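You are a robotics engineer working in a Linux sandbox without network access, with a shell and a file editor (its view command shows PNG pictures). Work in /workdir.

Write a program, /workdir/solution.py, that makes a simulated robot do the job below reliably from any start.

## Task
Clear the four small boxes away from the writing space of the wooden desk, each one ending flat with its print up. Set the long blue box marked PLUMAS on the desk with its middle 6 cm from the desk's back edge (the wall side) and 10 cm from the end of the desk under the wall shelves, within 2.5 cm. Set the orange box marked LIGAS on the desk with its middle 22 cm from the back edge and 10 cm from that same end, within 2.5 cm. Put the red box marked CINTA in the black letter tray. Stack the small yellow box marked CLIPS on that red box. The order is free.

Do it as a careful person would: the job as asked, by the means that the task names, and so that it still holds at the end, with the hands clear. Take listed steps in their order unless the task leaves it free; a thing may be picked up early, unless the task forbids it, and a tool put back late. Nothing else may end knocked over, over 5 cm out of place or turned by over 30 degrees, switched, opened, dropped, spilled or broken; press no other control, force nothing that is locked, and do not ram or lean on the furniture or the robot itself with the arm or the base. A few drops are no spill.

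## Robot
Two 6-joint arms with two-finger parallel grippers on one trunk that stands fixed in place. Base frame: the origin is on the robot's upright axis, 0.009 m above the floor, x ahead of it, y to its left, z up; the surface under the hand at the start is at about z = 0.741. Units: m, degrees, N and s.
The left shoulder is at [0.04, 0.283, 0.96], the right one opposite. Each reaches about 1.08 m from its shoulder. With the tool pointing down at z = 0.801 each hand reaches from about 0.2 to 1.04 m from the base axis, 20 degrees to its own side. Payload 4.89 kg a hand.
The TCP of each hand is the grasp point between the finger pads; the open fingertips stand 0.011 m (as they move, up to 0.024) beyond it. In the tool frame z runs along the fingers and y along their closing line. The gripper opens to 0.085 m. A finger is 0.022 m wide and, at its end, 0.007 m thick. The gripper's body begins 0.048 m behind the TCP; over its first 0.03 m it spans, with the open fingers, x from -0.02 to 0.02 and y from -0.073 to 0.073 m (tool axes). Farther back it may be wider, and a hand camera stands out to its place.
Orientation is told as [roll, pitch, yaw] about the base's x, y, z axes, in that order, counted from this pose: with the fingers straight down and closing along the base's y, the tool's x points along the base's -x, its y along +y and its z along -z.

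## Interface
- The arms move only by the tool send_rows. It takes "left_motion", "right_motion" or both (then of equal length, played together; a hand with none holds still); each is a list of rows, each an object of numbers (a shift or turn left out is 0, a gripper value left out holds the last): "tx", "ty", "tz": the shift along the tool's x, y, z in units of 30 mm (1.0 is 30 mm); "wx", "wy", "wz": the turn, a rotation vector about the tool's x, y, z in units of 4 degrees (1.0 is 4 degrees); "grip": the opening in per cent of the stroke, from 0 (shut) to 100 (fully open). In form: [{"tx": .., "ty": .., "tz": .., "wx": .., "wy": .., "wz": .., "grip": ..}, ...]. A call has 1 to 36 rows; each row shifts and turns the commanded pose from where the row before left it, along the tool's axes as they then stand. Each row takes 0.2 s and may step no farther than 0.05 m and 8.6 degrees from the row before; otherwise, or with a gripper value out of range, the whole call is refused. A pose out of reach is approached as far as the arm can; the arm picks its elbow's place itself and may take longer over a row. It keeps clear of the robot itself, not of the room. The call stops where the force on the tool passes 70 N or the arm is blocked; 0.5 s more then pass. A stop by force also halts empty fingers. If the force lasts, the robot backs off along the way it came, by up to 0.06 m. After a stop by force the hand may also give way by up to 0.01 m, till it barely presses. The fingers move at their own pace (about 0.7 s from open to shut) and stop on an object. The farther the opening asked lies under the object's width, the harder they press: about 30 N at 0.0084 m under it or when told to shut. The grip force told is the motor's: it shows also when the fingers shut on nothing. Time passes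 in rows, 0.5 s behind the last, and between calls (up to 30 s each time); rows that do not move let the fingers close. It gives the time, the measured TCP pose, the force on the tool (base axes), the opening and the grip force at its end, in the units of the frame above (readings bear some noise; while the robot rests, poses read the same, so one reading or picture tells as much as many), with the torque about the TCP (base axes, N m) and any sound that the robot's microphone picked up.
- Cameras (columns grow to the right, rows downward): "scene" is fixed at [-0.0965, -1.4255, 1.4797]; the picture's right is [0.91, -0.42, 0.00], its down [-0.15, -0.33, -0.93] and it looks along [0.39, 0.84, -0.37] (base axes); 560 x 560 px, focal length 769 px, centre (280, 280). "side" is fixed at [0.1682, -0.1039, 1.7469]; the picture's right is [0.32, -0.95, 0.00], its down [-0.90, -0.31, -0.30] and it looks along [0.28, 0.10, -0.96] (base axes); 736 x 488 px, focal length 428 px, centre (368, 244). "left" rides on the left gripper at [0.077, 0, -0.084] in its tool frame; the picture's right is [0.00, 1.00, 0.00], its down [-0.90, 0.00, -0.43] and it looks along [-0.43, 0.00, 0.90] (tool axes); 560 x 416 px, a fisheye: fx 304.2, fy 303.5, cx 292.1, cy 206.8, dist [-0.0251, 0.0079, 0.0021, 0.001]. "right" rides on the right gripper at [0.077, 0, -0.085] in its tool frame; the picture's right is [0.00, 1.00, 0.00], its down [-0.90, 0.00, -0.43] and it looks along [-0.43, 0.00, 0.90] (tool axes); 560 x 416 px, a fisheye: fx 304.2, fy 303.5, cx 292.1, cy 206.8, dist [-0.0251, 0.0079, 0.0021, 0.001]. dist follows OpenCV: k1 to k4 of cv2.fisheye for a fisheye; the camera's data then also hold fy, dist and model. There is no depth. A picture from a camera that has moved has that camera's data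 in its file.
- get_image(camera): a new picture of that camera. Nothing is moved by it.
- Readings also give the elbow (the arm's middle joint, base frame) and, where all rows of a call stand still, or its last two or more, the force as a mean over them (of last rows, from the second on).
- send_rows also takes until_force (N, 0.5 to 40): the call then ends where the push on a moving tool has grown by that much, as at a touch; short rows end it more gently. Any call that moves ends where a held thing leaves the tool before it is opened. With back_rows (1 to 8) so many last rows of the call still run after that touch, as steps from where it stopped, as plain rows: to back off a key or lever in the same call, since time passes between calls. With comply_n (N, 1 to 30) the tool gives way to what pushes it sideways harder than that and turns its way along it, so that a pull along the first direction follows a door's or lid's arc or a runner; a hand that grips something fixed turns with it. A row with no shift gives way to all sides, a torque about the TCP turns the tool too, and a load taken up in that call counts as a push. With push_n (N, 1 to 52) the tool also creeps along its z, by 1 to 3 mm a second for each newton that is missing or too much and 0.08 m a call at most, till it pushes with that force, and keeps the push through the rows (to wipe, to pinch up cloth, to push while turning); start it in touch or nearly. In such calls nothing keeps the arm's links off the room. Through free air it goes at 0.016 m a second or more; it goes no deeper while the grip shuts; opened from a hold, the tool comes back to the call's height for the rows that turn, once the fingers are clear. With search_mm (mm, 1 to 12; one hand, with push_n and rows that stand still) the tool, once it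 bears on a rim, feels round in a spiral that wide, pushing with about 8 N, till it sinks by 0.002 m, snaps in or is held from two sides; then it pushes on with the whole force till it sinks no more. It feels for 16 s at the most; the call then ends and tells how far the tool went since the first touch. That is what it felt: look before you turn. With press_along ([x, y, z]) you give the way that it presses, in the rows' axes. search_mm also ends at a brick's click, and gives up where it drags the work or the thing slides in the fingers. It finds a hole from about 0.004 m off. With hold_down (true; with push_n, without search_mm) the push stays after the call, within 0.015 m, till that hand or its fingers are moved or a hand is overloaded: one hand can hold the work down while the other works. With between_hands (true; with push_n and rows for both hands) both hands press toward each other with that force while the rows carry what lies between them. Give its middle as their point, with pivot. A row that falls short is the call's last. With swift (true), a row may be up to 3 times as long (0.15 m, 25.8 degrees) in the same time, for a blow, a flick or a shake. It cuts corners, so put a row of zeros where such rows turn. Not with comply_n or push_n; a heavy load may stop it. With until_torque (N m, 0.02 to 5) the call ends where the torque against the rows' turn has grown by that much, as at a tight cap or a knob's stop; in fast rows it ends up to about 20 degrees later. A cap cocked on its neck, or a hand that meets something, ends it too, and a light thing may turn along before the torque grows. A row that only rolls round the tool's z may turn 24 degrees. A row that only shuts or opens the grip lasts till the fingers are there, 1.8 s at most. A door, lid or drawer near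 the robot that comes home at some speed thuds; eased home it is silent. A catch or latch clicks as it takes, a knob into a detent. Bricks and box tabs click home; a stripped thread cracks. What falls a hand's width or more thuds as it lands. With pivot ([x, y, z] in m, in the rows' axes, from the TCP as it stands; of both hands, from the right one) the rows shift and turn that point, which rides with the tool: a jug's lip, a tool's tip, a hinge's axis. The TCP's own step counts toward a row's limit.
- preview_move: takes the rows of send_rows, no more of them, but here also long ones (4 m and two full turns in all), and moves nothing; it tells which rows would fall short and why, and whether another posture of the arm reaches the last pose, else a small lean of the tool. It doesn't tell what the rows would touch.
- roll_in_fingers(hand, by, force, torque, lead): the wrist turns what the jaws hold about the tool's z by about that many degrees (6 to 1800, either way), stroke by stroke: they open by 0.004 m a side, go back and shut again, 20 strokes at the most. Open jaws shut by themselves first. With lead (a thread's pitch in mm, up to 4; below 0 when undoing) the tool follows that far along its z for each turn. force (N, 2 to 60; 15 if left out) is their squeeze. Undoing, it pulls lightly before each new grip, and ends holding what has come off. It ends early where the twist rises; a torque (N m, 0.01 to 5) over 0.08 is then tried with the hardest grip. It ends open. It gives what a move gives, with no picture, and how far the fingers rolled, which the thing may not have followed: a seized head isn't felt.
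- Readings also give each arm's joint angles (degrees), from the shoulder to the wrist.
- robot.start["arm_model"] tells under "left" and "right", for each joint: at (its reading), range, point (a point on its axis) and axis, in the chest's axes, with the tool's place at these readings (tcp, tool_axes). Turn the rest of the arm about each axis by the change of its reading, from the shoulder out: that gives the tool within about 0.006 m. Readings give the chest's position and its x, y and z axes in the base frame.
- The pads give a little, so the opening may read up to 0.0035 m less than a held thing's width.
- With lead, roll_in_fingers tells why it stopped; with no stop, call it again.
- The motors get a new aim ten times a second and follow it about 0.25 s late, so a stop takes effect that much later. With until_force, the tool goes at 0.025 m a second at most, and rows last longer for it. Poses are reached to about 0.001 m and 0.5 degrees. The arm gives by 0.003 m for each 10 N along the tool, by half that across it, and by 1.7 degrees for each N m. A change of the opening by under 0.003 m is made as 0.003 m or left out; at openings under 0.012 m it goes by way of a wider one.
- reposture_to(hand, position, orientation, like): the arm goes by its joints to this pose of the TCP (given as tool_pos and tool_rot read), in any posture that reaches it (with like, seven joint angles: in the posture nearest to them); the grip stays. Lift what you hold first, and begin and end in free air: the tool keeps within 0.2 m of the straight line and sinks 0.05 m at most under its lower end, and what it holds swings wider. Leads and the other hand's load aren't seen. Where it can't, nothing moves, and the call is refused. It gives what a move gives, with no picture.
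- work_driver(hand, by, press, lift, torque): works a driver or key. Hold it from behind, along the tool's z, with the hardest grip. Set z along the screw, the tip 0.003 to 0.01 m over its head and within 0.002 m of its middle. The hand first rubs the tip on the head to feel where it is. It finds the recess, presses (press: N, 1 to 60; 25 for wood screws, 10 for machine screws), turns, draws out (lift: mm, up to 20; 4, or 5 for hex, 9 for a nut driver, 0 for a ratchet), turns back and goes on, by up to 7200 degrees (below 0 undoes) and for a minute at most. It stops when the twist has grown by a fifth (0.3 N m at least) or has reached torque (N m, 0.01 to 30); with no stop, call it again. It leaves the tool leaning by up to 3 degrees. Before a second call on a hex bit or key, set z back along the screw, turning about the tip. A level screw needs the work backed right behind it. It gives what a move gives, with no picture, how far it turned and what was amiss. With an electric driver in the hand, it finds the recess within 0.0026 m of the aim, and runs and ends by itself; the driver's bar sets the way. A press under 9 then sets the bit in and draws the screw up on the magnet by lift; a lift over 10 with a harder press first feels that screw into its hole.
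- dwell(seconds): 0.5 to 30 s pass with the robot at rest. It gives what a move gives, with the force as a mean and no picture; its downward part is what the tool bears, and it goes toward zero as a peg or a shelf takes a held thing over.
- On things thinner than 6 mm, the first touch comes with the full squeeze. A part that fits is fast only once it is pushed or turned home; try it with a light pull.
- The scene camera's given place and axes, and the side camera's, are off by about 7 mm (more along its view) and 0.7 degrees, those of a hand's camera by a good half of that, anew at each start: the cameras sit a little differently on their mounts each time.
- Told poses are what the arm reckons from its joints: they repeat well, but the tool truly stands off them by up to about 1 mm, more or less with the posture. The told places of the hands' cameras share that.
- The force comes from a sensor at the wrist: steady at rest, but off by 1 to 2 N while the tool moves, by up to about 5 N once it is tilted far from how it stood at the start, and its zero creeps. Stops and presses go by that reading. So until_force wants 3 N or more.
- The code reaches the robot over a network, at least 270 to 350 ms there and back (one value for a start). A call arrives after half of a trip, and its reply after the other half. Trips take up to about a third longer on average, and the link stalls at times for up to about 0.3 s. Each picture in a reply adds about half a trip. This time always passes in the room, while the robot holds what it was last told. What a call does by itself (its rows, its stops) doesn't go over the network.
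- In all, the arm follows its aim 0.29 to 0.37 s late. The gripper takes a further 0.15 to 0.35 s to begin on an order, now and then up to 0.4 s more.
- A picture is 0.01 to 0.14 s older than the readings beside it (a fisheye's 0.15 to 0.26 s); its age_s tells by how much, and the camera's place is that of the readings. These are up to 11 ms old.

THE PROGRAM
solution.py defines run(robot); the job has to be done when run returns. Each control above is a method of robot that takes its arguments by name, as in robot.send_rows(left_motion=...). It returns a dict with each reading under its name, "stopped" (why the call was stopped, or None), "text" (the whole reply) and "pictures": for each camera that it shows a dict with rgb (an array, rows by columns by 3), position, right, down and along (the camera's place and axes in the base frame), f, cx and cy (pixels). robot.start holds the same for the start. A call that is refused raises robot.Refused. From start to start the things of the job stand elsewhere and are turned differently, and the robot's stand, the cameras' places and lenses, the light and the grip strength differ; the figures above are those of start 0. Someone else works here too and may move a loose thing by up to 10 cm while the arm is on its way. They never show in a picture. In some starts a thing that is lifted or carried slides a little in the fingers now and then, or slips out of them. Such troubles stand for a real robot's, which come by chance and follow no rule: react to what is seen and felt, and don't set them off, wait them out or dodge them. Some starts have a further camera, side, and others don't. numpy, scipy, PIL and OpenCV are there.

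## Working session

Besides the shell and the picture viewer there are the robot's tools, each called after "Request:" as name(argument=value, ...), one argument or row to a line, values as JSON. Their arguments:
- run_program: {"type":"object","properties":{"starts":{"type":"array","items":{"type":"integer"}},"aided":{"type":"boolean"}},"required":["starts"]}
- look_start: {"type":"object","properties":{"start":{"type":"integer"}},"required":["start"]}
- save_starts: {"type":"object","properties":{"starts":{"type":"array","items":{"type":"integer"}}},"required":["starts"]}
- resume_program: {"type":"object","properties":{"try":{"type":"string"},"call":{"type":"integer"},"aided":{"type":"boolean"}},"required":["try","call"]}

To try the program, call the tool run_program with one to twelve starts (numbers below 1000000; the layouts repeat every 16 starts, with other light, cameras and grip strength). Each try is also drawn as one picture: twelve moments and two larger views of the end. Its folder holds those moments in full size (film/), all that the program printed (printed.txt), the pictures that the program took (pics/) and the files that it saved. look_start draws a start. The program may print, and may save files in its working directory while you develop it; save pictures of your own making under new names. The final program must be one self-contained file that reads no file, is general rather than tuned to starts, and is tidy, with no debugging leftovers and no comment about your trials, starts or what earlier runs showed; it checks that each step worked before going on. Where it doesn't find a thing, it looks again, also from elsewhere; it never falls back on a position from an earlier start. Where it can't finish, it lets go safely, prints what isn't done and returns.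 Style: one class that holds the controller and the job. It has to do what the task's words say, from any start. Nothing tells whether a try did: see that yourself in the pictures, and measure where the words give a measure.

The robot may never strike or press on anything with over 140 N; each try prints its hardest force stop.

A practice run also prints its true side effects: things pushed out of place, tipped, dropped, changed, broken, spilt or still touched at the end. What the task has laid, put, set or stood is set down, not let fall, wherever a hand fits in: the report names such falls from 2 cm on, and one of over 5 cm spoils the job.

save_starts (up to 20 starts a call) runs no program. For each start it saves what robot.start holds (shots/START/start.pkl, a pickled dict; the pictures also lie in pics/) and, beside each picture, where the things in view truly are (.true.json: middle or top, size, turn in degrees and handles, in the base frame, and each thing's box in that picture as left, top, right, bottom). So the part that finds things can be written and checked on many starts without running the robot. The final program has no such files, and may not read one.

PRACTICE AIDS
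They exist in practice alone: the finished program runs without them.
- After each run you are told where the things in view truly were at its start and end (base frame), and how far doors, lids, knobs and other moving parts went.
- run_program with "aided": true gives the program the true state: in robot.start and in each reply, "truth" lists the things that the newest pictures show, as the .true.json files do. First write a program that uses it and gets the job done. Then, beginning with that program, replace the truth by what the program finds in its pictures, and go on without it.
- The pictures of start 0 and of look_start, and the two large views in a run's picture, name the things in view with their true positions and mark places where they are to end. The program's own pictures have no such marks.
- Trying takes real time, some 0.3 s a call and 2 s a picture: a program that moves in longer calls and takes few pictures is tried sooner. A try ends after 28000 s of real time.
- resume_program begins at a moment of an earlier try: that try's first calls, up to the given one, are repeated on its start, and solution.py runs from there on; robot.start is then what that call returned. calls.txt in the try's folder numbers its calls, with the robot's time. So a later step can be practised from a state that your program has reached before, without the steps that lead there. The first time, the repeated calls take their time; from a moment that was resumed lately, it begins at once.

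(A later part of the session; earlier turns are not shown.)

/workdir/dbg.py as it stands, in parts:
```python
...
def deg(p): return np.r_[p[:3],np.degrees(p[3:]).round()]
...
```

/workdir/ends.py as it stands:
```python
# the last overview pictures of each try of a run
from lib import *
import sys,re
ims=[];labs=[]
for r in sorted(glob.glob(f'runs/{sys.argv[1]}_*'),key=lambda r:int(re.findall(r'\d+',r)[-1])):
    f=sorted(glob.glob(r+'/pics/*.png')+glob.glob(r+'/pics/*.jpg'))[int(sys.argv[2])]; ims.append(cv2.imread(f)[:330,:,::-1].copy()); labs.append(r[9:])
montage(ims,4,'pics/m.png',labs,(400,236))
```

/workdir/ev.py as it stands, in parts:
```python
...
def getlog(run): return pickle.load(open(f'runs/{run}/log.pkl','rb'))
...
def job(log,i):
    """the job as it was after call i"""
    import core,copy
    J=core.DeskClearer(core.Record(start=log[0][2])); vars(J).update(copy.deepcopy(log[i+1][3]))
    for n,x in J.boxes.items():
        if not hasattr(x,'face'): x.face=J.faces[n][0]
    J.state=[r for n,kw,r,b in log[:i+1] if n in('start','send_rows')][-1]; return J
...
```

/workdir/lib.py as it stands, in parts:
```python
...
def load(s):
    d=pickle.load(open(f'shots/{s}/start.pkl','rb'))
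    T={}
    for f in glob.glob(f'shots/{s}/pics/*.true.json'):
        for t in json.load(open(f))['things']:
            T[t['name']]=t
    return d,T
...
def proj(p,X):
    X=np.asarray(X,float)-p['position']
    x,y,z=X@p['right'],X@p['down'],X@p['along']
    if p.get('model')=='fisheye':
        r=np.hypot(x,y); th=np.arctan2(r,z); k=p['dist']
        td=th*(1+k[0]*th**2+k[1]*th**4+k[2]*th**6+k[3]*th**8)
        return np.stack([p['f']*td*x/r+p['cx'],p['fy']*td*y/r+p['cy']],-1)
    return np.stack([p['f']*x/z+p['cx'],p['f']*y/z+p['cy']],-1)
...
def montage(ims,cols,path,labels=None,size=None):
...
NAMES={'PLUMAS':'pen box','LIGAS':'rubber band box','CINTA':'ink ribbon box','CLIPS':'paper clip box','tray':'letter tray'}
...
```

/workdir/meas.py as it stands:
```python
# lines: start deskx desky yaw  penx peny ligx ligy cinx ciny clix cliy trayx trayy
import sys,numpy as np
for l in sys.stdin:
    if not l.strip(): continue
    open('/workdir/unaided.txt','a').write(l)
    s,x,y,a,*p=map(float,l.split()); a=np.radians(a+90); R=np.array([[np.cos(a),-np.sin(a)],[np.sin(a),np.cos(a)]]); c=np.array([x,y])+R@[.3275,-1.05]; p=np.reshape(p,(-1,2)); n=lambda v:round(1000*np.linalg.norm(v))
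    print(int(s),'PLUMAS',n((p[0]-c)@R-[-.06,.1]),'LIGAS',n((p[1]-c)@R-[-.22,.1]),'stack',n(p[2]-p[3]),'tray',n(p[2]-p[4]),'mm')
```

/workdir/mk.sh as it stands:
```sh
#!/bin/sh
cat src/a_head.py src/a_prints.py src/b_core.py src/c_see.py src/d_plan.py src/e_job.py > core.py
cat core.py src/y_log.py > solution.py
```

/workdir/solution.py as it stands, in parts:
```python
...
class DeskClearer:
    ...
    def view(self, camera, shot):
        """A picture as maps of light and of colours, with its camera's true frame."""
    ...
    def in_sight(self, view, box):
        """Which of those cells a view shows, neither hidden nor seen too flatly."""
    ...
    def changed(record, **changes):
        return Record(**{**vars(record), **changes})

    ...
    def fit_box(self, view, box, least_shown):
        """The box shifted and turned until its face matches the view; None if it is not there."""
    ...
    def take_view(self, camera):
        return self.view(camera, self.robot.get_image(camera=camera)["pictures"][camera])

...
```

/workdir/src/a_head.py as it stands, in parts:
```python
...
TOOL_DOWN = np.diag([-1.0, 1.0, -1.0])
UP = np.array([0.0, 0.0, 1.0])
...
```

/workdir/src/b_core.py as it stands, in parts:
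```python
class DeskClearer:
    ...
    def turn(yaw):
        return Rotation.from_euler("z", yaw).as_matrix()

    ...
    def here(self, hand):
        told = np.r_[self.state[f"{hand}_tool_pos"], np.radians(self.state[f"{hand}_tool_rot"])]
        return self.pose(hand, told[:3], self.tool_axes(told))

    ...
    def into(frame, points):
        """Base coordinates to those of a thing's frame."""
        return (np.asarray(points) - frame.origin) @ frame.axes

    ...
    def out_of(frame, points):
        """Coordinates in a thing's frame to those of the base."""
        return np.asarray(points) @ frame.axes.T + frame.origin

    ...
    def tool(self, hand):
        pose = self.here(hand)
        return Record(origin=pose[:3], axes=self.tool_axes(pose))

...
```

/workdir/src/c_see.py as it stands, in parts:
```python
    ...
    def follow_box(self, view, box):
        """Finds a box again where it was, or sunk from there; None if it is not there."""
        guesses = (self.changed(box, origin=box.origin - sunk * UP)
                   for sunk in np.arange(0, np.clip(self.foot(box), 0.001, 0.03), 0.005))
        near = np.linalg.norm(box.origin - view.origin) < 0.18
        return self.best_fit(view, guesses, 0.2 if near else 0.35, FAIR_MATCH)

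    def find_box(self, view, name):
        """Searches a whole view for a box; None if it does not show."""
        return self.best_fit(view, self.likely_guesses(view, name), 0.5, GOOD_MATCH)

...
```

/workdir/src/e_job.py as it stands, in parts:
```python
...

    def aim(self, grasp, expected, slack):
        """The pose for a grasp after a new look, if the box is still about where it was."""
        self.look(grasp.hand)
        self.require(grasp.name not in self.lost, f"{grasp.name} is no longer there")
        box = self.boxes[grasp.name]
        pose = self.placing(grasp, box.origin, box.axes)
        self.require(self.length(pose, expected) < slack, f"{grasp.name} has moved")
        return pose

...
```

View /workdir/pics/m.png

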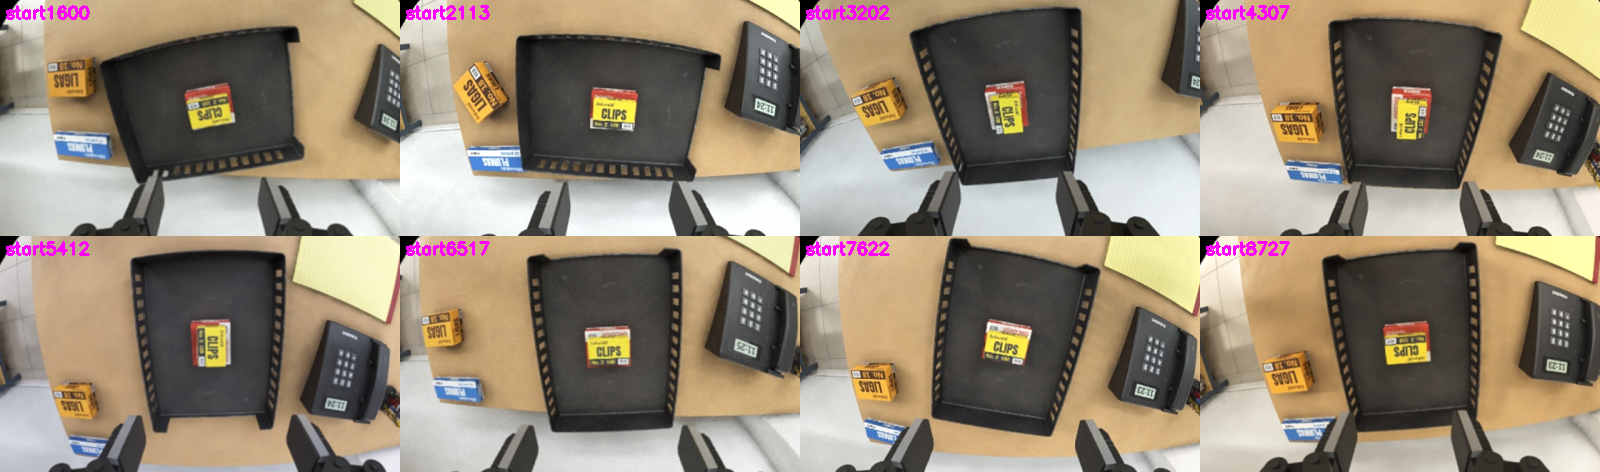

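Request:
run_program(
  starts=[9832,10937,12042,13147,14220,15357,16462,17567],
  aided=false,
)

```text
start 9832: the program ran to its end; ended at 246 s after 109 calls; force stops 0; side effects: none; picture: runs/017_start9832/film.png
truly, at the start (base frame, m): pen box middle [0.423, 0.163, 0.756], turned -93.0 degrees; clerk desk top top [0.646, 0.809, 0.744], turned -93.0 degrees; rubber band box middle [0.343, 0.28, 0.766], turned -93.0 degrees; ink ribbon box middle [0.555, -0.105, 0.761], turned 178.0 degrees; letter tray middle [0.789, 0.16, 0.776], turned -155.0 degrees; paper clip box middle [0.519, 0.026, 0.757], turned 179.0 degrees; desk phone nine key middle [0.671, 0.502, 0.788], slid to -0.0 (shut 0.0, open 0.002); desk phone zero key middle [0.657, 0.525, 0.782], slid to -0.0 (shut 0.0, open 0.002)
truly, at the end (base frame, m): pen box middle [0.867, -0.153, 0.756], turned -94.0 degrees; clerk desk top top [0.646, 0.809, 0.744], turned -93.0 degrees; rubber band box middle [0.708, -0.145, 0.766], turned -94.0 degrees; ink ribbon box middle [0.794, 0.158, 0.765], turned -155.0 degrees; letter tray middle [0.789, 0.16, 0.777], turned -155.0 degrees; paper clip box middle [0.796, 0.158, 0.795], turned -156.0 degrees; notepad middle [0.446, 0.563, 0.748], turned -13.0 degrees; desk phone zero key middle [0.657, 0.525, 0.782], slid to -0.0 (shut 0.0, open 0.002); desk phone nine key middle [0.671, 0.502, 0.788], slid to -0.0 (shut 0.0, open 0.002); handset middle [0.713, 0.614, 0.81], turned -103.0 degrees; desk phone middle [0.706, 0.55, 0.787], turned -103.0 degrees
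truly, parts that move: desk phone nine key slides from 0 (shut) to 2 (open) mm: -0 at the start, -0 to -0 on the way, -0 at the end; desk phone zero key slides from 0 (shut) to 2 (open) mm: -0 at the start, -0 to -0 on the way, -0 at the end
Trouble: CLIPS has moved.
Trouble: CLIPS has moved.
All four boxes are in their places.

start 10937: the program ran to its end; ended at 249 s after 108 calls; force stops 0; side effects: none; picture: runs/017_start10937/film.png
truly, at the start (base frame, m): pen box middle [0.454, -0.091, 0.766], turned -89.0 degrees; clerk desk top top [0.707, 0.777, 0.754], turned -89.0 degrees; rubber band box middle [0.608, 0.143, 0.777], turned -89.0 degrees; ink ribbon box middle [0.576, 0.003, 0.771], turned -113.0 degrees; letter tray middle [0.88, 0.233, 0.787], turned 157.0 degrees; paper clip box middle [0.496, 0.175, 0.767], turned 126.0 degrees; desk phone nine key middle [0.752, 0.516, 0.798], slid to -0.0 (shut 0.0, open 0.002); desk phone zero key middle [0.736, 0.538, 0.792], slid to -0.0 (shut 0.0, open 0.002); desk phone middle [0.784, 0.566, 0.797], turned -99.0 degrees; notepad middle [0.524, 0.562, 0.758], turned -9.0 degrees; handset middle [0.787, 0.63, 0.82], turned -99.0 degrees
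truly, at the end (base frame, m): pen box middle [0.992, -0.165, 0.766], turned -103.0 degrees; clerk desk top top [0.707, 0.777, 0.754], turned -89.0 degrees; rubber band box middle [0.833, -0.17, 0.777], turned -88.0 degrees; ink ribbon box middle [0.883, 0.239, 0.775], turned -113.0 degrees; letter tray middle [0.88, 0.233, 0.787], turned 157.0 degrees; paper clip box middle [0.883, 0.241, 0.805], turned 67.0 degrees; notepad middle [0.524, 0.562, 0.758], turned -9.0 degrees; computer mouse middle [0.499, 0.824, 0.773], turned -97.0 degrees; desk phone zero key middle [0.736, 0.538, 0.792], slid to -0.0 (shut 0.0, open 0.002); desk phone nine key middle [0.752, 0.516, 0.798], slid to -0.0 (shut 0.0, open 0.002); handset middle [0.787, 0.63, 0.82], turned -99.0 degrees
truly, parts that move: desk phone nine key slides from 0 (shut) to 2 (open) mm: -0 at the start, -0 to -0 on the way, -0 at the end; desk phone zero key slides from 0 (shut) to 2 (open) mm: -0 at the start, -0 to -0 on the way, -0 at the end; top desk pedestal drawer slides from 0 (shut) to 405 (open) mm: 0 at the start, 0 to 0 on the way, 0 at the end; middle desk pedestal drawer slides from 0 (shut) to 405 (open) mm: 0 at the start, 0 to 0 on the way, 0 at the end
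Trouble: CINTA has moved.
Trouble: CINTA has moved.
All four boxes are in their places.

start 12042: the program ran to its end; ended at 227 s after 107 calls; force stops 0; side effects: none; picture: runs/017_start12042/film.png
truly, at the start (base frame, m): pen box middle [0.494, -0.073, 0.756], turned -94.0 degrees; clerk desk top top [0.67, 0.715, 0.744], turned -94.0 degrees; rubber band box middle [0.498, 0.222, 0.766], turned -94.0 degrees; ink ribbon box middle [0.764, -0.091, 0.761], turned -164.0 degrees; letter tray middle [0.761, 0.109, 0.776], turned -93.0 degrees; paper clip box middle [0.394, -0.125, 0.757], turned 28.0 degrees; desk phone nine key middle [0.691, 0.414, 0.788], slid to -0.0 (shut 0.0, open 0.002); desk phone zero key middle [0.677, 0.438, 0.782], slid to -0.0 (shut 0.0, open 0.002); desk phone middle [0.726, 0.462, 0.787], turned -104.0 degrees; handset middle [0.735, 0.525, 0.81], turned -103.0 degrees; notepad middle [0.467, 0.478, 0.748], turned -14.0 degrees
truly, at the end (base frame, m): pen box middle [0.881, -0.251, 0.756], turned -93.0 degrees; clerk desk top top [0.67, 0.715, 0.744], turned -94.0 degrees; rubber band box middle [0.72, -0.242, 0.766], turned -94.0 degrees; ink ribbon box middle [0.764, 0.108, 0.765], turned 177.0 degrees; letter tray middle [0.761, 0.109, 0.777], turned -93.0 degrees; paper clip box middle [0.764, 0.105, 0.795], turned -4.0 degrees; notepad middle [0.467, 0.478, 0.748], turned -14.0 degrees; computer mouse middle [0.466, 0.778, 0.763], turned -102.0 degrees; desk phone zero key middle [0.677, 0.438, 0.782], slid to -0.0 (shut 0.0, open 0.002); handset middle [0.735, 0.525, 0.81], turned -103.0 degrees; desk phone nine key middle [0.691, 0.414, 0.788], slid to -0.0 (shut 0.0, open 0.002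); desk phone middle [0.726, 0.462, 0.787], turned -104.0 degrees; pen middle [0.794, 0.643, 0.819], turned 26.0 degrees; pencil middle [0.792, 0.674, 0.833], turned -31.0 degrees
truly, parts that move: desk phone nine key slides from 0 (shut) to 2 (open) mm: -0 at the start, -0 to -0 on the way, -0 at the end; desk phone zero key slides from 0 (shut) to 2 (open) mm: -0 at the start, -0 to -0 on the way, -0 at the end; top desk pedestal drawer slides from 0 (shut) to 405 (open) mm: 0 at the start, 0 to 0 on the way, 0 at the end; middle desk pedestal drawer slides from 0 (shut) to 405 (open) mm: 0 at the start, 0 to 0 on the way, 0 at the end
All four boxes are in their places.

start 13147: the program ran to its end; ended at 221 s after 106 calls; force stops 0; side effects: none; picture: runs/017_start13147/film.png
truly, at the start (base frame, m): pen box middle [0.437, -0.019, 0.769], turned -91.0 degrees; clerk desk top top [0.643, 0.789, 0.757], turned -91.0 degrees; rubber band box middle [0.346, 0.147, 0.779], turned -91.0 degrees; ink ribbon box middle [0.496, -0.212, 0.774], turned -94.0 degrees; letter tray middle [0.665, 0.099, 0.789], turned 85.0 degrees; paper clip box middle [0.356, -0.029, 0.77], turned -130.0 degrees; desk phone nine key middle [0.677, 0.398, 0.801], slid to -0.0 (shut 0.0, open 0.002); desk phone zero key middle [0.662, 0.421, 0.795], slid to -0.0 (shut 0.0, open 0.002); desk phone middle [0.71, 0.448, 0.8], turned -101.0 degrees; handset middle [0.716, 0.512, 0.823], turned -101.0 degrees; notepad middle [0.45, 0.452, 0.761], turned -11.0 degrees
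truly, at the end (base frame, m): pen box middle [0.898, -0.165, 0.769], turned -92.0 degrees; clerk desk top top [0.643, 0.789, 0.757], turned -91.0 degrees; rubber band box middle [0.736, -0.161, 0.779], turned -91.0 degrees; ink ribbon box middle [0.666, 0.098, 0.778], turned -96.0 degrees; letter tray middle [0.665, 0.099, 0.789], turned 85.0 degrees; paper clip box middle [0.666, 0.1, 0.808], turned -97.0 degrees; notepad middle [0.45, 0.452, 0.761], turned -11.0 degrees; desk phone zero key middle [0.662, 0.421, 0.795], slid to -0.0 (shut 0.0, open 0.002); handset middle [0.716, 0.512, 0.823], turned -101.0 degrees; desk phone nine key middle [0.677, 0.398, 0.801], slid to -0.0 (shut 0.0, open 0.002); computer mouse middle [0.436, 0.842, 0.776], turned -99.0 degrees; pencil middle [0.766, 0.664, 0.846], turned -29.0 degrees; desk phone middle [0.71, 0.448, 0.8], turned -101.0 degrees; pen middle [0.769, 0.633, 0.831], turned 29.0 degrees; pen middle [0.792, 0.62, 0.831], turned 91.0 degrees; marker pen middle [0.796, 0.664, 0.828], turned 16.0 degrees
truly, parts that move: desk phone nine key slides from 0 (shut) to 2 (open) mm: -0 at the start, -0 to -0 on the way, -0 at the end; desk phone zero key slides from 0 (shut) to 2 (open) mm: -0 at the start, -0 to -0 on the way, -0 at the end
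All four boxes are in their places.

start 14220: the program ran to its end; ended at 254 s after 115 calls; force stops 0; side effects: none; picture: runs/017_start14220/film.png
truly, at the start (base frame, m): pen box middle [0.328, 0.198, 0.756], turned -85.0 degrees; clerk desk top top [0.557, 0.873, 0.744], turned -85.0 degrees; rubber band box middle [0.324, 0.349, 0.766], turned -85.0 degrees; ink ribbon box middle [0.523, -0.101, 0.761], turned 61.0 degrees; letter tray middle [0.731, 0.241, 0.776], turned -114.0 degrees; paper clip box middle [0.42, 0.163, 0.757], turned -158.0 degrees; desk phone nine key middle [0.622, 0.613, 0.788], slid to -0.0 (shut 0.0, open 0.002); desk phone zero key middle [0.604, 0.634, 0.782], slid to -0.0 (shut 0.0, open 0.002); desk phone middle [0.649, 0.666, 0.787], turned -95.0 degrees; notepad middle [0.39, 0.642, 0.748], turned -5.0 degrees; handset middle [0.648, 0.729, 0.81], turned -95.0 degrees
truly, at the end (base frame, m): pen box middle [0.913, -0.045, 0.756], turned -84.0 degrees; clerk desk top top [0.557, 0.873, 0.744], turned -85.0 degrees; rubber band box middle [0.754, -0.06, 0.766], turned -85.0 degrees; ink ribbon box middle [0.736, 0.243, 0.765], turned 65.0 degrees; letter tray middle [0.731, 0.241, 0.777], turned -114.0 degrees; paper clip box middle [0.735, 0.245, 0.795], turned -115.0 degrees; notepad middle [0.39, 0.642, 0.748], turned -5.0 degrees; desk phone zero key middle [0.604, 0.634, 0.782], slid to -0.0 (shut 0.0, open 0.002); desk phone nine key middle [0.622, 0.613, 0.788], slid to -0.0 (shut 0.0, open 0.002); handset middle [0.648, 0.729, 0.81], turned -95.0 degrees; desk phone middle [0.649, 0.666, 0.787], turned -95.0 degrees
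truly, parts that move: desk phone nine key slides from 0 (shut) to 2 (open) mm: -0 at the start, -0 to -0 on the way, -0 at the end; desk phone zero key slides from 0 (shut) to 2 (open) mm: -0 at the start, -0 to -0 on the way, -0 at the end; top desk pedestal drawer slides from 0 (shut) to 405 (open) mm: 0 at the start, 0 to 0 on the way, 0 at the end; middle desk pedestal drawer slides from 0 (shut) to 405 (open) mm: 0 at the start, 0 to 0 on the way, 0 at the end
Trouble: LIGAS is no longer there.
All four boxes are in their places.

start 15357: the program ran to its end; ended at 235 s after 115 calls; force stops 0; side effects: none; picture: runs/017_start15357/film.png
truly, at the start (base frame, m): pen box middle [0.478, 0.081, 0.757], turned -85.0 degrees; clerk desk top top [0.594, 0.905, 0.745], turned -85.0 degrees; rubber band box middle [0.387, 0.13, 0.767], turned -85.0 degrees; ink ribbon box middle [0.63, -0.097, 0.762], turned -148.0 degrees; letter tray middle [0.782, 0.215, 0.777], turned -85.0 degrees; paper clip box middle [0.564, 0.141, 0.758], turned 178.0 degrees; desk phone nine key middle [0.716, 0.565, 0.789], slid to -0.0 (shut 0.0, open 0.002); desk phone zero key middle [0.698, 0.587, 0.783], slid to -0.0 (shut 0.0, open 0.002); desk phone middle [0.743, 0.618, 0.788], turned -95.0 degrees; handset middle [0.741, 0.682, 0.811], turned -94.0 degrees; notepad middle [0.484, 0.594, 0.749], turned -5.0 degrees
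truly, at the end (base frame, m): pen box middle [0.951, -0.015, 0.757], turned -100.0 degrees; clerk desk top top [0.594, 0.905, 0.745], turned -85.0 degrees; rubber band box middle [0.792, -0.029, 0.767], turned -85.0 degrees; ink ribbon box middle [0.785, 0.215, 0.766], turned -175.0 degrees; letter tray middle [0.782, 0.215, 0.777], turned -85.0 degrees; paper clip box middle [0.788, 0.216, 0.796], turned -176.0 degrees; notepad middle [0.484, 0.594, 0.749], turned -5.0 degrees; desk phone zero key middle [0.698, 0.587, 0.783], slid to -0.0 (shut 0.0, open 0.002); desk phone nine key middle [0.716, 0.565, 0.789], slid to -0.0 (shut 0.0, open 0.002); handset middle [0.741, 0.682, 0.811], turned -94.0 degrees; desk phone middle [0.743, 0.618, 0.788], turned -95.0 degrees
truly, parts that move: desk phone nine key slides from 0 (shut) to 2 (open) mm: -0 at the start, -0 to -0 on the way, -0 at the end; desk phone zero key slides from 0 (shut) to 2 (open) mm: -0 at the start, -0 to -0 on the way, -0 at the end; top desk pedestal drawer slides from 0 (shut) to 405 (open) mm: 0 at the start, 0 to 0 on the way, 0 at the end; middle desk pedestal drawer slides from 0 (shut) to 405 (open) mm: 0 at the start, 0 to 0 on the way, 0 at the end
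Trouble: CINTA is no longer there.
All four boxes are in their places.

start 16462: the program ran to its end; ended at 293 s after 139 calls; force stops 0; side effects: none; picture: runs/017_start16462/film.png
truly, at the start (base frame, m): pen box middle [0.419, -0.254, 0.758], turned -97.0 degrees; clerk desk top top [0.735, 0.695, 0.746], turned -97.0 degrees; rubber band box middle [0.451, 0.118, 0.768], turned -97.0 degrees; ink ribbon box middle [0.502, -0.026, 0.763], turned -147.0 degrees; letter tray middle [0.812, 0.04, 0.778], turned -134.0 degrees; paper clip box middle [0.361, -0.113, 0.759], turned -122.0 degrees; desk phone nine key middle [0.702, 0.346, 0.789], slid to -0.0 (shut 0.0, open 0.002); desk phone zero key middle [0.69, 0.371, 0.784], slid to -0.0 (shut 0.0, open 0.002); desk phone middle [0.741, 0.392, 0.789], turned -107.0 degrees; handset middle [0.752, 0.455, 0.811], turned -107.0 degrees; notepad middle [0.482, 0.423, 0.75], turned -17.0 degrees
truly, at the end (base frame, m): pen box middle [0.883, -0.279, 0.758], turned -97.0 degrees; clerk desk top top [0.735, 0.695, 0.746], turned -97.0 degrees; rubber band box middle [0.723, -0.259, 0.768], turned -97.0 degrees; ink ribbon box middle [0.813, 0.039, 0.767], turned -134.0 degrees; letter tray middle [0.812, 0.04, 0.778], turned -134.0 degrees; paper clip box middle [0.814, 0.04, 0.797], turned -134.0 degrees; notepad middle [0.482, 0.423, 0.75], turned -17.0 degrees; computer mouse middle [0.535, 0.77, 0.765], turned -105.0 degrees; desk phone zero key middle [0.69, 0.371, 0.784], slid to -0.0 (shut 0.0, open 0.002); handset middle [0.752, 0.455, 0.811], turned -107.0 degrees; desk phone nine key middle [0.702, 0.346, 0.789], slid to -0.0 (shut 0.0, open 0.002)
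truly, parts that move: desk phone nine key slides from 0 (shut) to 2 (open) mm: -0 at the start, -0 to -0 on the way, -0 at the end; desk phone zero key slides from 0 (shut) to 2 (open) mm: -0 at the start, -0 to -0 on the way, -0 at the end; top desk pedestal drawer slides from 0 (shut) to 405 (open) mm: 0 at the start, 0 to 0 on the way, 0 at the end; middle desk pedestal drawer slides from 0 (shut) to 405 (open) mm: 0 at the start, 0 to 0 on the way, 0 at the end
All four boxes are in their places.

start 17567: the program ran to its end; ended at 243 s after 115 calls; force stops 0; side effects: none; picture: runs/017_start17567/film.png
truly, at the start (base frame, m): pen box middle [0.372, -0.185, 0.772], turned -94.0 degrees; clerk desk top top [0.703, 0.788, 0.76], turned -94.0 degrees; rubber band box middle [0.38, 0.311, 0.782], turned -94.0 degrees; ink ribbon box middle [0.558, 0.195, 0.777], turned 48.0 degrees; letter tray middle [0.826, 0.244, 0.792], turned -1.0 degrees; paper clip box middle [0.429, -0.048, 0.773], turned 146.0 degrees; desk phone nine key middle [0.723, 0.528, 0.804], slid to -0.0 (shut 0.0, open 0.002); desk phone zero key middle [0.709, 0.552, 0.798], slid to -0.0 (shut 0.0, open 0.002); notepad middle [0.5, 0.596, 0.764], turned -14.0 degrees; desk phone middle [0.759, 0.576, 0.803], turned -104.0 degrees
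truly, at the end (base frame, m): pen box middle [0.899, -0.182, 0.772], turned -95.0 degrees; clerk desk top top [0.703, 0.788, 0.76], turned -94.0 degrees; rubber band box middle [0.738, -0.168, 0.782], turned -94.0 degrees; ink ribbon box middle [0.833, 0.244, 0.781], turned 89.0 degrees; letter tray middle [0.826, 0.244, 0.792], turned -1.0 degrees; paper clip box middle [0.833, 0.244, 0.811], turned 88.0 degrees; notepad middle [0.5, 0.596, 0.764], turned -14.0 degrees; desk phone zero key middle [0.709, 0.552, 0.798], slid to -0.0 (shut 0.0, open 0.002); desk phone nine key middle [0.723, 0.528, 0.804], slid to -0.0 (shut 0.0, open 0.002); computer mouse middle [0.5, 0.854, 0.779], turned -102.0 degrees; handset middle [0.768, 0.639, 0.826], turned -104.0 degrees; desk phone middle [0.759, 0.576, 0.803], turned -104.0 degrees
truly, parts that move: desk phone nine key slides from 0 (shut) to 2 (open) mm: -0 at the start, -0 to -0 on the way, -0 at the end; desk phone zero key slides from 0 (shut) to 2 (open) mm: -0 at the start, -0 to -0 on the way, -0 at the end; top desk pedestal drawer slides from 0 (shut) to 405 (open) mm: 0 at the start, 0 to 0 on the way, 0 at the end; middle desk pedestal drawer slides from 0 (shut) to 405 (open) mm: 0 at the start, 0 to 0 on the way, 0 at the end
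Trouble: CINTA has moved.
All four boxes are in their places.
```

```bash
cd /workdir && python meas.py <<'E'
9832 .646 .809 -93 .867 -.153 .708 -.145 .794 .158 .796 .158 .789 .16
10937 .707 .777 -89 .992 -.165 .833 -.17 .883 .239 .883 .241 .88 .233
12042 .67 .715 -94 .881 -.251 .72 -.242 .764 .108 .764 .105 .761 .109
13147 .643 .789 -91 .898 -.165 .736 -.161 .666 .098 .666 .1 .665 .099
14220 .557 .873 -85 .913 -.045 .754 -.06 .736 .243 .735 .245 .731 .241
15357 .594 .905 -85 .951 -.015 .792 -.029 .785 .215 .788 .216 .782 .215
16462 .735 .695 -97 .883 -.279 .723 -.259 .813 .039 .814 .04 .812 .04
17567 .703 .788 -94 .899 -.182 .738 -.168 .833 .244 .833 .244 .826 .244
E
python ends.py 017 -1; grep -ciE 'thud|blocked|refus' runs/01[67]_*/calls.txt | tr '\n' ' '; cmp solution.py runs/017_start17567/solution.py && echo same
```

```text
9832 PLUMAS 4 LIGAS 4 stack 2 tray 5 mm
10937 PLUMAS 3 LIGAS 2 stack 2 tray 7 mm
12042 PLUMAS 10 LIGAS 9 stack 3 tray 3 mm
13147 PLUMAS 4 LIGAS 3 stack 2 tray 1 mm
14220 PLUMAS 8 LIGAS 8 stack 2 tray 5 mm
15357 PLUMAS 8 LIGAS 9 stack 3 tray 3 mm
16462 PLUMAS 2 LIGAS 4 stack 1 tray 1 mm
17567 PLUMAS 6 LIGAS 6 stack 0 tray 7 mm
runs/016_start1600/calls.txt:0 runs/016_start2113/calls.txt:0 runs/016_start3202/calls.txt:0 runs/016_start4307/calls.txt:0 runs/016_start5412/calls.txt:0 runs/016_start6517/calls.txt:0 runs/016_start7622/calls.txt:0 runs/016_start8727/calls.txt:0 runs/017_start10937/calls.txt:0 runs/017_start12042/calls.txt:0 runs/017_start13147/calls.txt:0 runs/017_start14220/calls.txt:0 runs/017_start15357/calls.txt:0 runs/017_start16462/calls.txt:0 runs/017_start17567/calls.txt:0 runs/017_start9832/calls.txt:0 same
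```

View /workdir/pics/m.png

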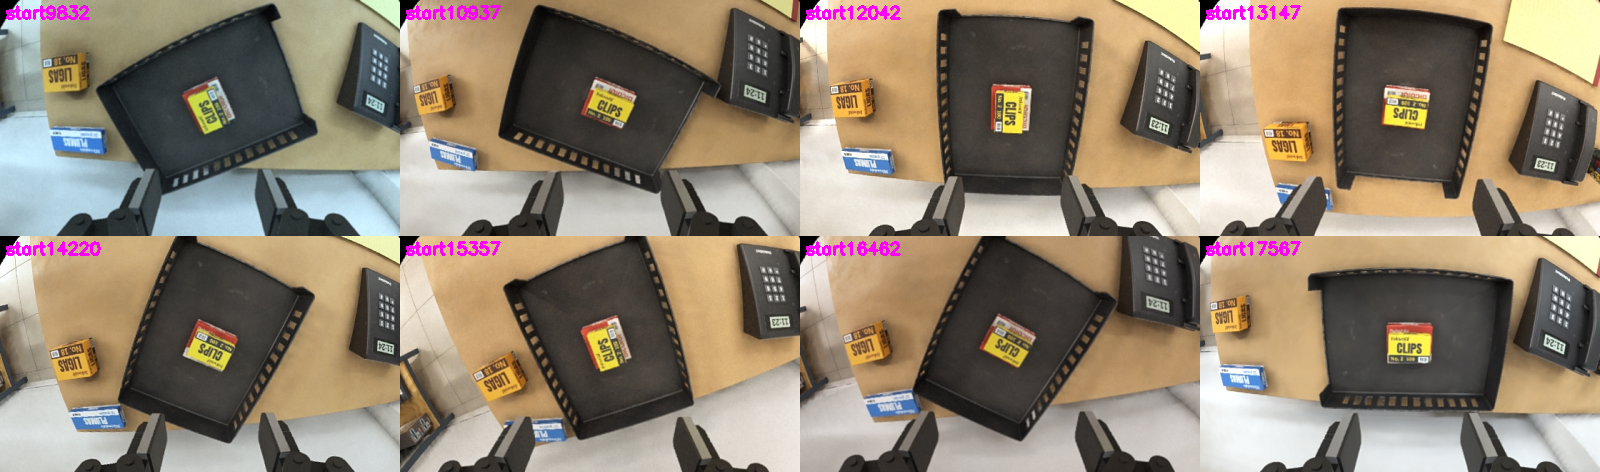

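View /workdir/runs/017_start16462/film.png

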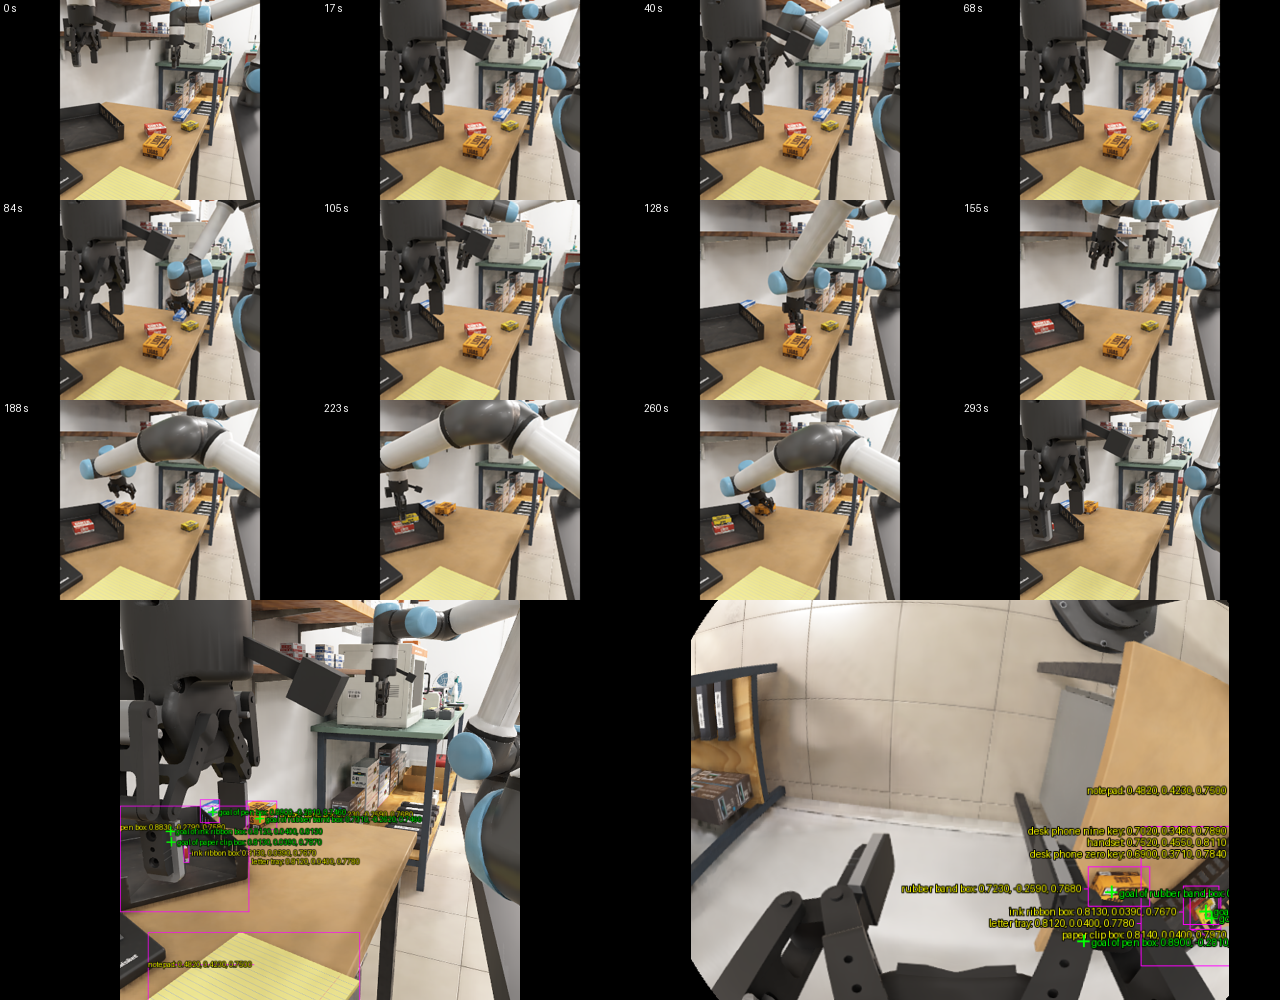

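```bash
cd /workdir && ls runs/017_start16462/pics/*.png | sed 's/.*\///' | tail -19 | tr '\n' ' '; python - <<'E'
from lib import *
import json
F=sorted(glob.glob('runs/017_start16462/pics/*.png'))[-19:]; ims=[]; labs=[]
for f in F:
    p=json.load(open(f[:-3]+'json')); im=cv2.imread(f)[...,::-1].copy()
    p={k:(np.array(v) if isinstance(v,list) else v) for k,v in p.items()}
    try:
        c=np.array([.723,-.259,.79]); uv=proj(p,c); d=np.linalg.norm(c-p['position'])
    except Exception as e: print(e,list(p)); break
    if 10<uv[0]<550 and 10<uv[1]<400:
        cv2.drawMarker(im,tuple(map(int,uv)),(0,255,0),cv2.MARKER_CROSS,8,1)
        ims.append(cv2.getRectSubPix(im,(min(400,int(80/d)),)*2,tuple(map(float,uv)))); labs.append(f.split('/')[-1][:-4])
montage(ims,7,'pics/m.png',labs,(170,170))
E
```

```text
100_left.png 105_left.png 111_left.png 114_left.png 118_left.png 121_left.png 124_left.png 129_left.png 131_left.png 137_left.png 140_left.png 144_left.png 147_left.png 150_left.png 154_left.png 159_left.png 163_left.png 165_left.png 168_left.png 
```

View /workdir/pics/m.png

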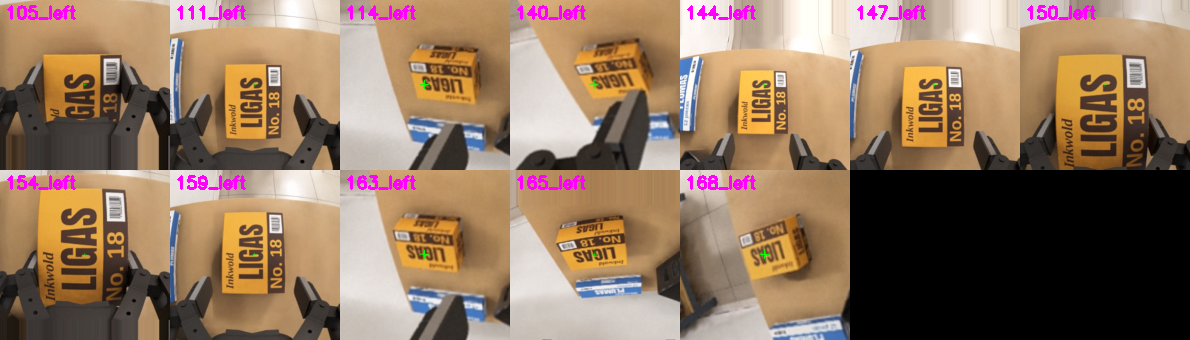

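```bash
cd /workdir && cp core.py final_v1.py && ./mk.sh
```

```text
(no output)
```

Request:
run_program(
  starts=[16462],
  aided=true,
)

```text
start 16462: the program ran to its end; ended at 215 s after 106 calls; force stops 0; side effects: none; picture: runs/018_start16462/film.png
truly, at the start (base frame, m): pen box middle [0.419, -0.254, 0.758], turned -97.0 degrees; clerk desk top top [0.735, 0.695, 0.746], turned -97.0 degrees; rubber band box middle [0.451, 0.118, 0.768], turned -97.0 degrees; ink ribbon box middle [0.502, -0.026, 0.763], turned -147.0 degrees; letter tray middle [0.812, 0.04, 0.778], turned -134.0 degrees; paper clip box middle [0.361, -0.113, 0.759], turned -122.0 degrees; desk phone nine key middle [0.702, 0.346, 0.789], slid to -0.0 (shut 0.0, open 0.002); desk phone zero key middle [0.69, 0.371, 0.784], slid to -0.0 (shut 0.0, open 0.002); desk phone middle [0.741, 0.392, 0.789], turned -107.0 degrees; handset middle [0.752, 0.455, 0.811], turned -107.0 degrees; notepad middle [0.482, 0.423, 0.75], turned -17.0 degrees
truly, at the end (base frame, m): pen box middle [0.884, -0.28, 0.758], turned -97.0 degrees; clerk desk top top [0.735, 0.695, 0.746], turned -97.0 degrees; rubber band box middle [0.724, -0.259, 0.768], turned -97.0 degrees; ink ribbon box middle [0.812, 0.039, 0.767], turned -134.0 degrees; letter tray middle [0.812, 0.04, 0.778], turned -134.0 degrees; paper clip box middle [0.814, 0.039, 0.797], turned -135.0 degrees; notepad middle [0.482, 0.423, 0.75], turned -17.0 degrees; computer mouse middle [0.535, 0.77, 0.765], turned -105.0 degrees; desk phone zero key middle [0.69, 0.371, 0.784], slid to -0.0 (shut 0.0, open 0.002); handset middle [0.752, 0.455, 0.811], turned -107.0 degrees; desk phone nine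 key middle [0.702, 0.346, 0.789], slid to -0.0 (shut 0.0, open 0.002); pencil middle [0.818, 0.599, 0.835], turned -35.0 degrees
truly, parts that move: desk phone nine key slides from 0 (shut) to 2 (open) mm: -0 at the start, -0 to -0 on the way, -0 at the end; desk phone zero key slides from 0 (shut) to 2 (open) mm: -0 at the start, -0 to -0 on the way, -0 at the end; top desk pedestal drawer slides from 0 (shut) to 405 (open) mm: 0 at the start, 0 to 0 on the way, 0 at the end; middle desk pedestal drawer slides from 0 (shut) to 405 (open) mm: 0 at the start, 0 to 0 on the way, 0 at the end
106 All four boxes are in their places.
107 cpu 29
```

```bash
cd /workdir && cp final_v1.py solution.py && python - <<'E'
from dbg import *
log=ev.getlog('018_start16462')
for i,(n,kw,r,b) in enumerate(log[:-1]):
    B=log[i+1][3]; t=[t for t in r.get('truth',[]) if t['name']==NAMES['LIGAS']]
    if n=='get_image' and t and t[0]['centre'][0]>.6:
        x=B['boxes']['LIGAS']; o=b['boxes']['LIGAS']; s=''
        if b['hold'] and b['hold'].name=='LIGAS':
            J=ev.job(log,i-1); V=J.view(kw['camera'],r['pictures'][kw['camera']]); y=J.fit_box(V,J.changed(o,origin=np.array(t[0]['centre'])),.2)
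            s=f"shown {J.in_sight(V,o).mean():.2f} fromtruth {y and round(y.match,2)}"
        print(i,'LOST'*('LIGAS' in B['lost']),'before',(1000*(o.origin-t[0]['centre'])).round(),'after',(1000*(x.origin-t[0]['centre'])).round(),round(getattr(x,'match',0),2),t[0]['centre'],t[0]['tilt'],s)
E
```

```text
71  before [-0.  0. -1.] after [ 0. -0. -1.] 0.96 [0.723, -0.261, 0.785] 0 shown 0.50 fromtruth 0.96
76  before [ 1. -1. -1.] after [ 0. -1. -1.] 0.98 [0.724, -0.259, 0.768] 0 
79  before [ 0. -1. -1.] after [ 1. -1. -1.] 0.98 [0.724, -0.259, 0.768] 0 
82  before [ 1. -1. -1.] after [ 1. -1. -1.] 0.98 [0.724, -0.259, 0.768] 0 
85  before [ 1. -1. -1.] after [ 1. -1. -1.] 0.98 [0.724, -0.259, 0.768] 0 
87  before [ 1. -1. -1.] after [ 1. -1. -1.] 0.98 [0.724, -0.259, 0.768] 0 
91  before [ 1. -1. -1.] after [ 1. -1. -1.] 0.98 [0.724, -0.259, 0.768] 0 
96  before [ 1. -1. -1.] after [ 1. -1. -1.] 0.98 [0.724, -0.259, 0.768] 0 
99  before [ 1. -1. -1.] after [ 1. -2. -1.] 0.96 [0.724, -0.259, 0.768] 0 
101  before [ 1. -2. -1.] after [ 1. -1. -1.] 0.99 [0.724, -0.259, 0.768] 0 
104  before [ 1. -1. -1.] after [-0. -2. -1.] 0.97 [0.724, -0.259, 0.768] 0 
```

```bash
cd /workdir && cat > t33.py <<'E'
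from dbg import *
import json
log=ev.getlog('018_start16462'); J=ev.job(log,70); h='left'
p0=log[0][2]['pictures'][h]; J0=ev.job(log,0); t0=J0.tool(h); M=((p0['position']-t0.origin)@t0.axes,t0.axes.T@np.c_[p0['right'],p0['down'],p0['along']])
def view(k,w):
    f=f'runs/017_start16462/pics/{k}_left.'; p=json.load(open(f+'json')); p['rgb']=cv2.imread(f+'png')[...,::-1].copy()
    A=np.c_[p['right'],p['down'],p['along']]@M[1].T; o=p['position']-A@M[0]
    J.state=dict(J.state,left_tool_pos=o,left_tool_rot=Rotation.from_matrix(A@TOOL_DOWN).as_euler('xyz',degrees=True),left_gripper_width=w); return J.view(h,p)
V=view(100,.084); t=J.tool(h); x=J.fit_box(V,Record(name='LIGAS',face=J.faces['LIGAS'][0],origin=np.array([.451,.118,.768]),axes=J.turn(np.radians(-97))),.2)
print('at grasp',x.origin,x.match,deg(J.here(h))); H=Record(origin=J.into(t,x.origin),axes=t.axes.T@x.axes)
V=view(105,.0735); t=J.tool(h); e=J.changed(x,origin=J.out_of(t,H.origin),axes=t.axes@H.axes); print('expected',e.origin,J.in_sight(V,e).mean(),deg(J.here(h)))
y=J.follow_box(V,e); print('follow',y and (y.origin,y.match)); y=J.find_box(V,'LIGAS'); print('find',y and (y.origin,y.match))
for dx in (0,.008,.016,.024):
  print(dx,[ (y and (round(y.match,2),(1000*(y.origin-e.origin)).round().tolist(),round(float(J.in_sight(V,y).mean()),2))) for dz in (0,.01) for y in [J.fit_box(V,J.changed(e,origin=e.origin-dx*t.axes[:,0]-dz*UP),.2)]])
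V=view(111,.084); y=J.find_box(V,'LIGAS'); print('after',y.origin,y.match)
E
python t33.py | sed 's/np.float64//g'
```

```text
at grasp [0.451 0.117 0.769] 0.9559120306828572 [ 0.452  0.12   0.771 -0.    30.    83.   ]
expected [ 0.723 -0.261  0.787] 0.5010526315789474 [ 0.724 -0.259  0.79   0.    30.    83.   ]
follow None
find None
0 [((0.27), [-7.0, 8.0, -1.0], 0.55), ((0.24), [-1.0, -3.0, -11.0], 0.56)]
0.008 [((0.34), [-9.0, -3.0, 24.0], 0.5), ((0.17), [10.0, 5.0, -12.0], 0.5)]
0.016 [((0.22), [-4.0, 4.0, -11.0], 0.43), ((0.94), [4.0, 29.0, -20.0], 0.28)]
0.024 [((0.95), [4.0, 29.0, -20.0], 0.28), ((0.94), [4.0, 29.0, -20.0], 0.28)]
after [ 0.727 -0.232  0.769] 0.9844307057863585
```

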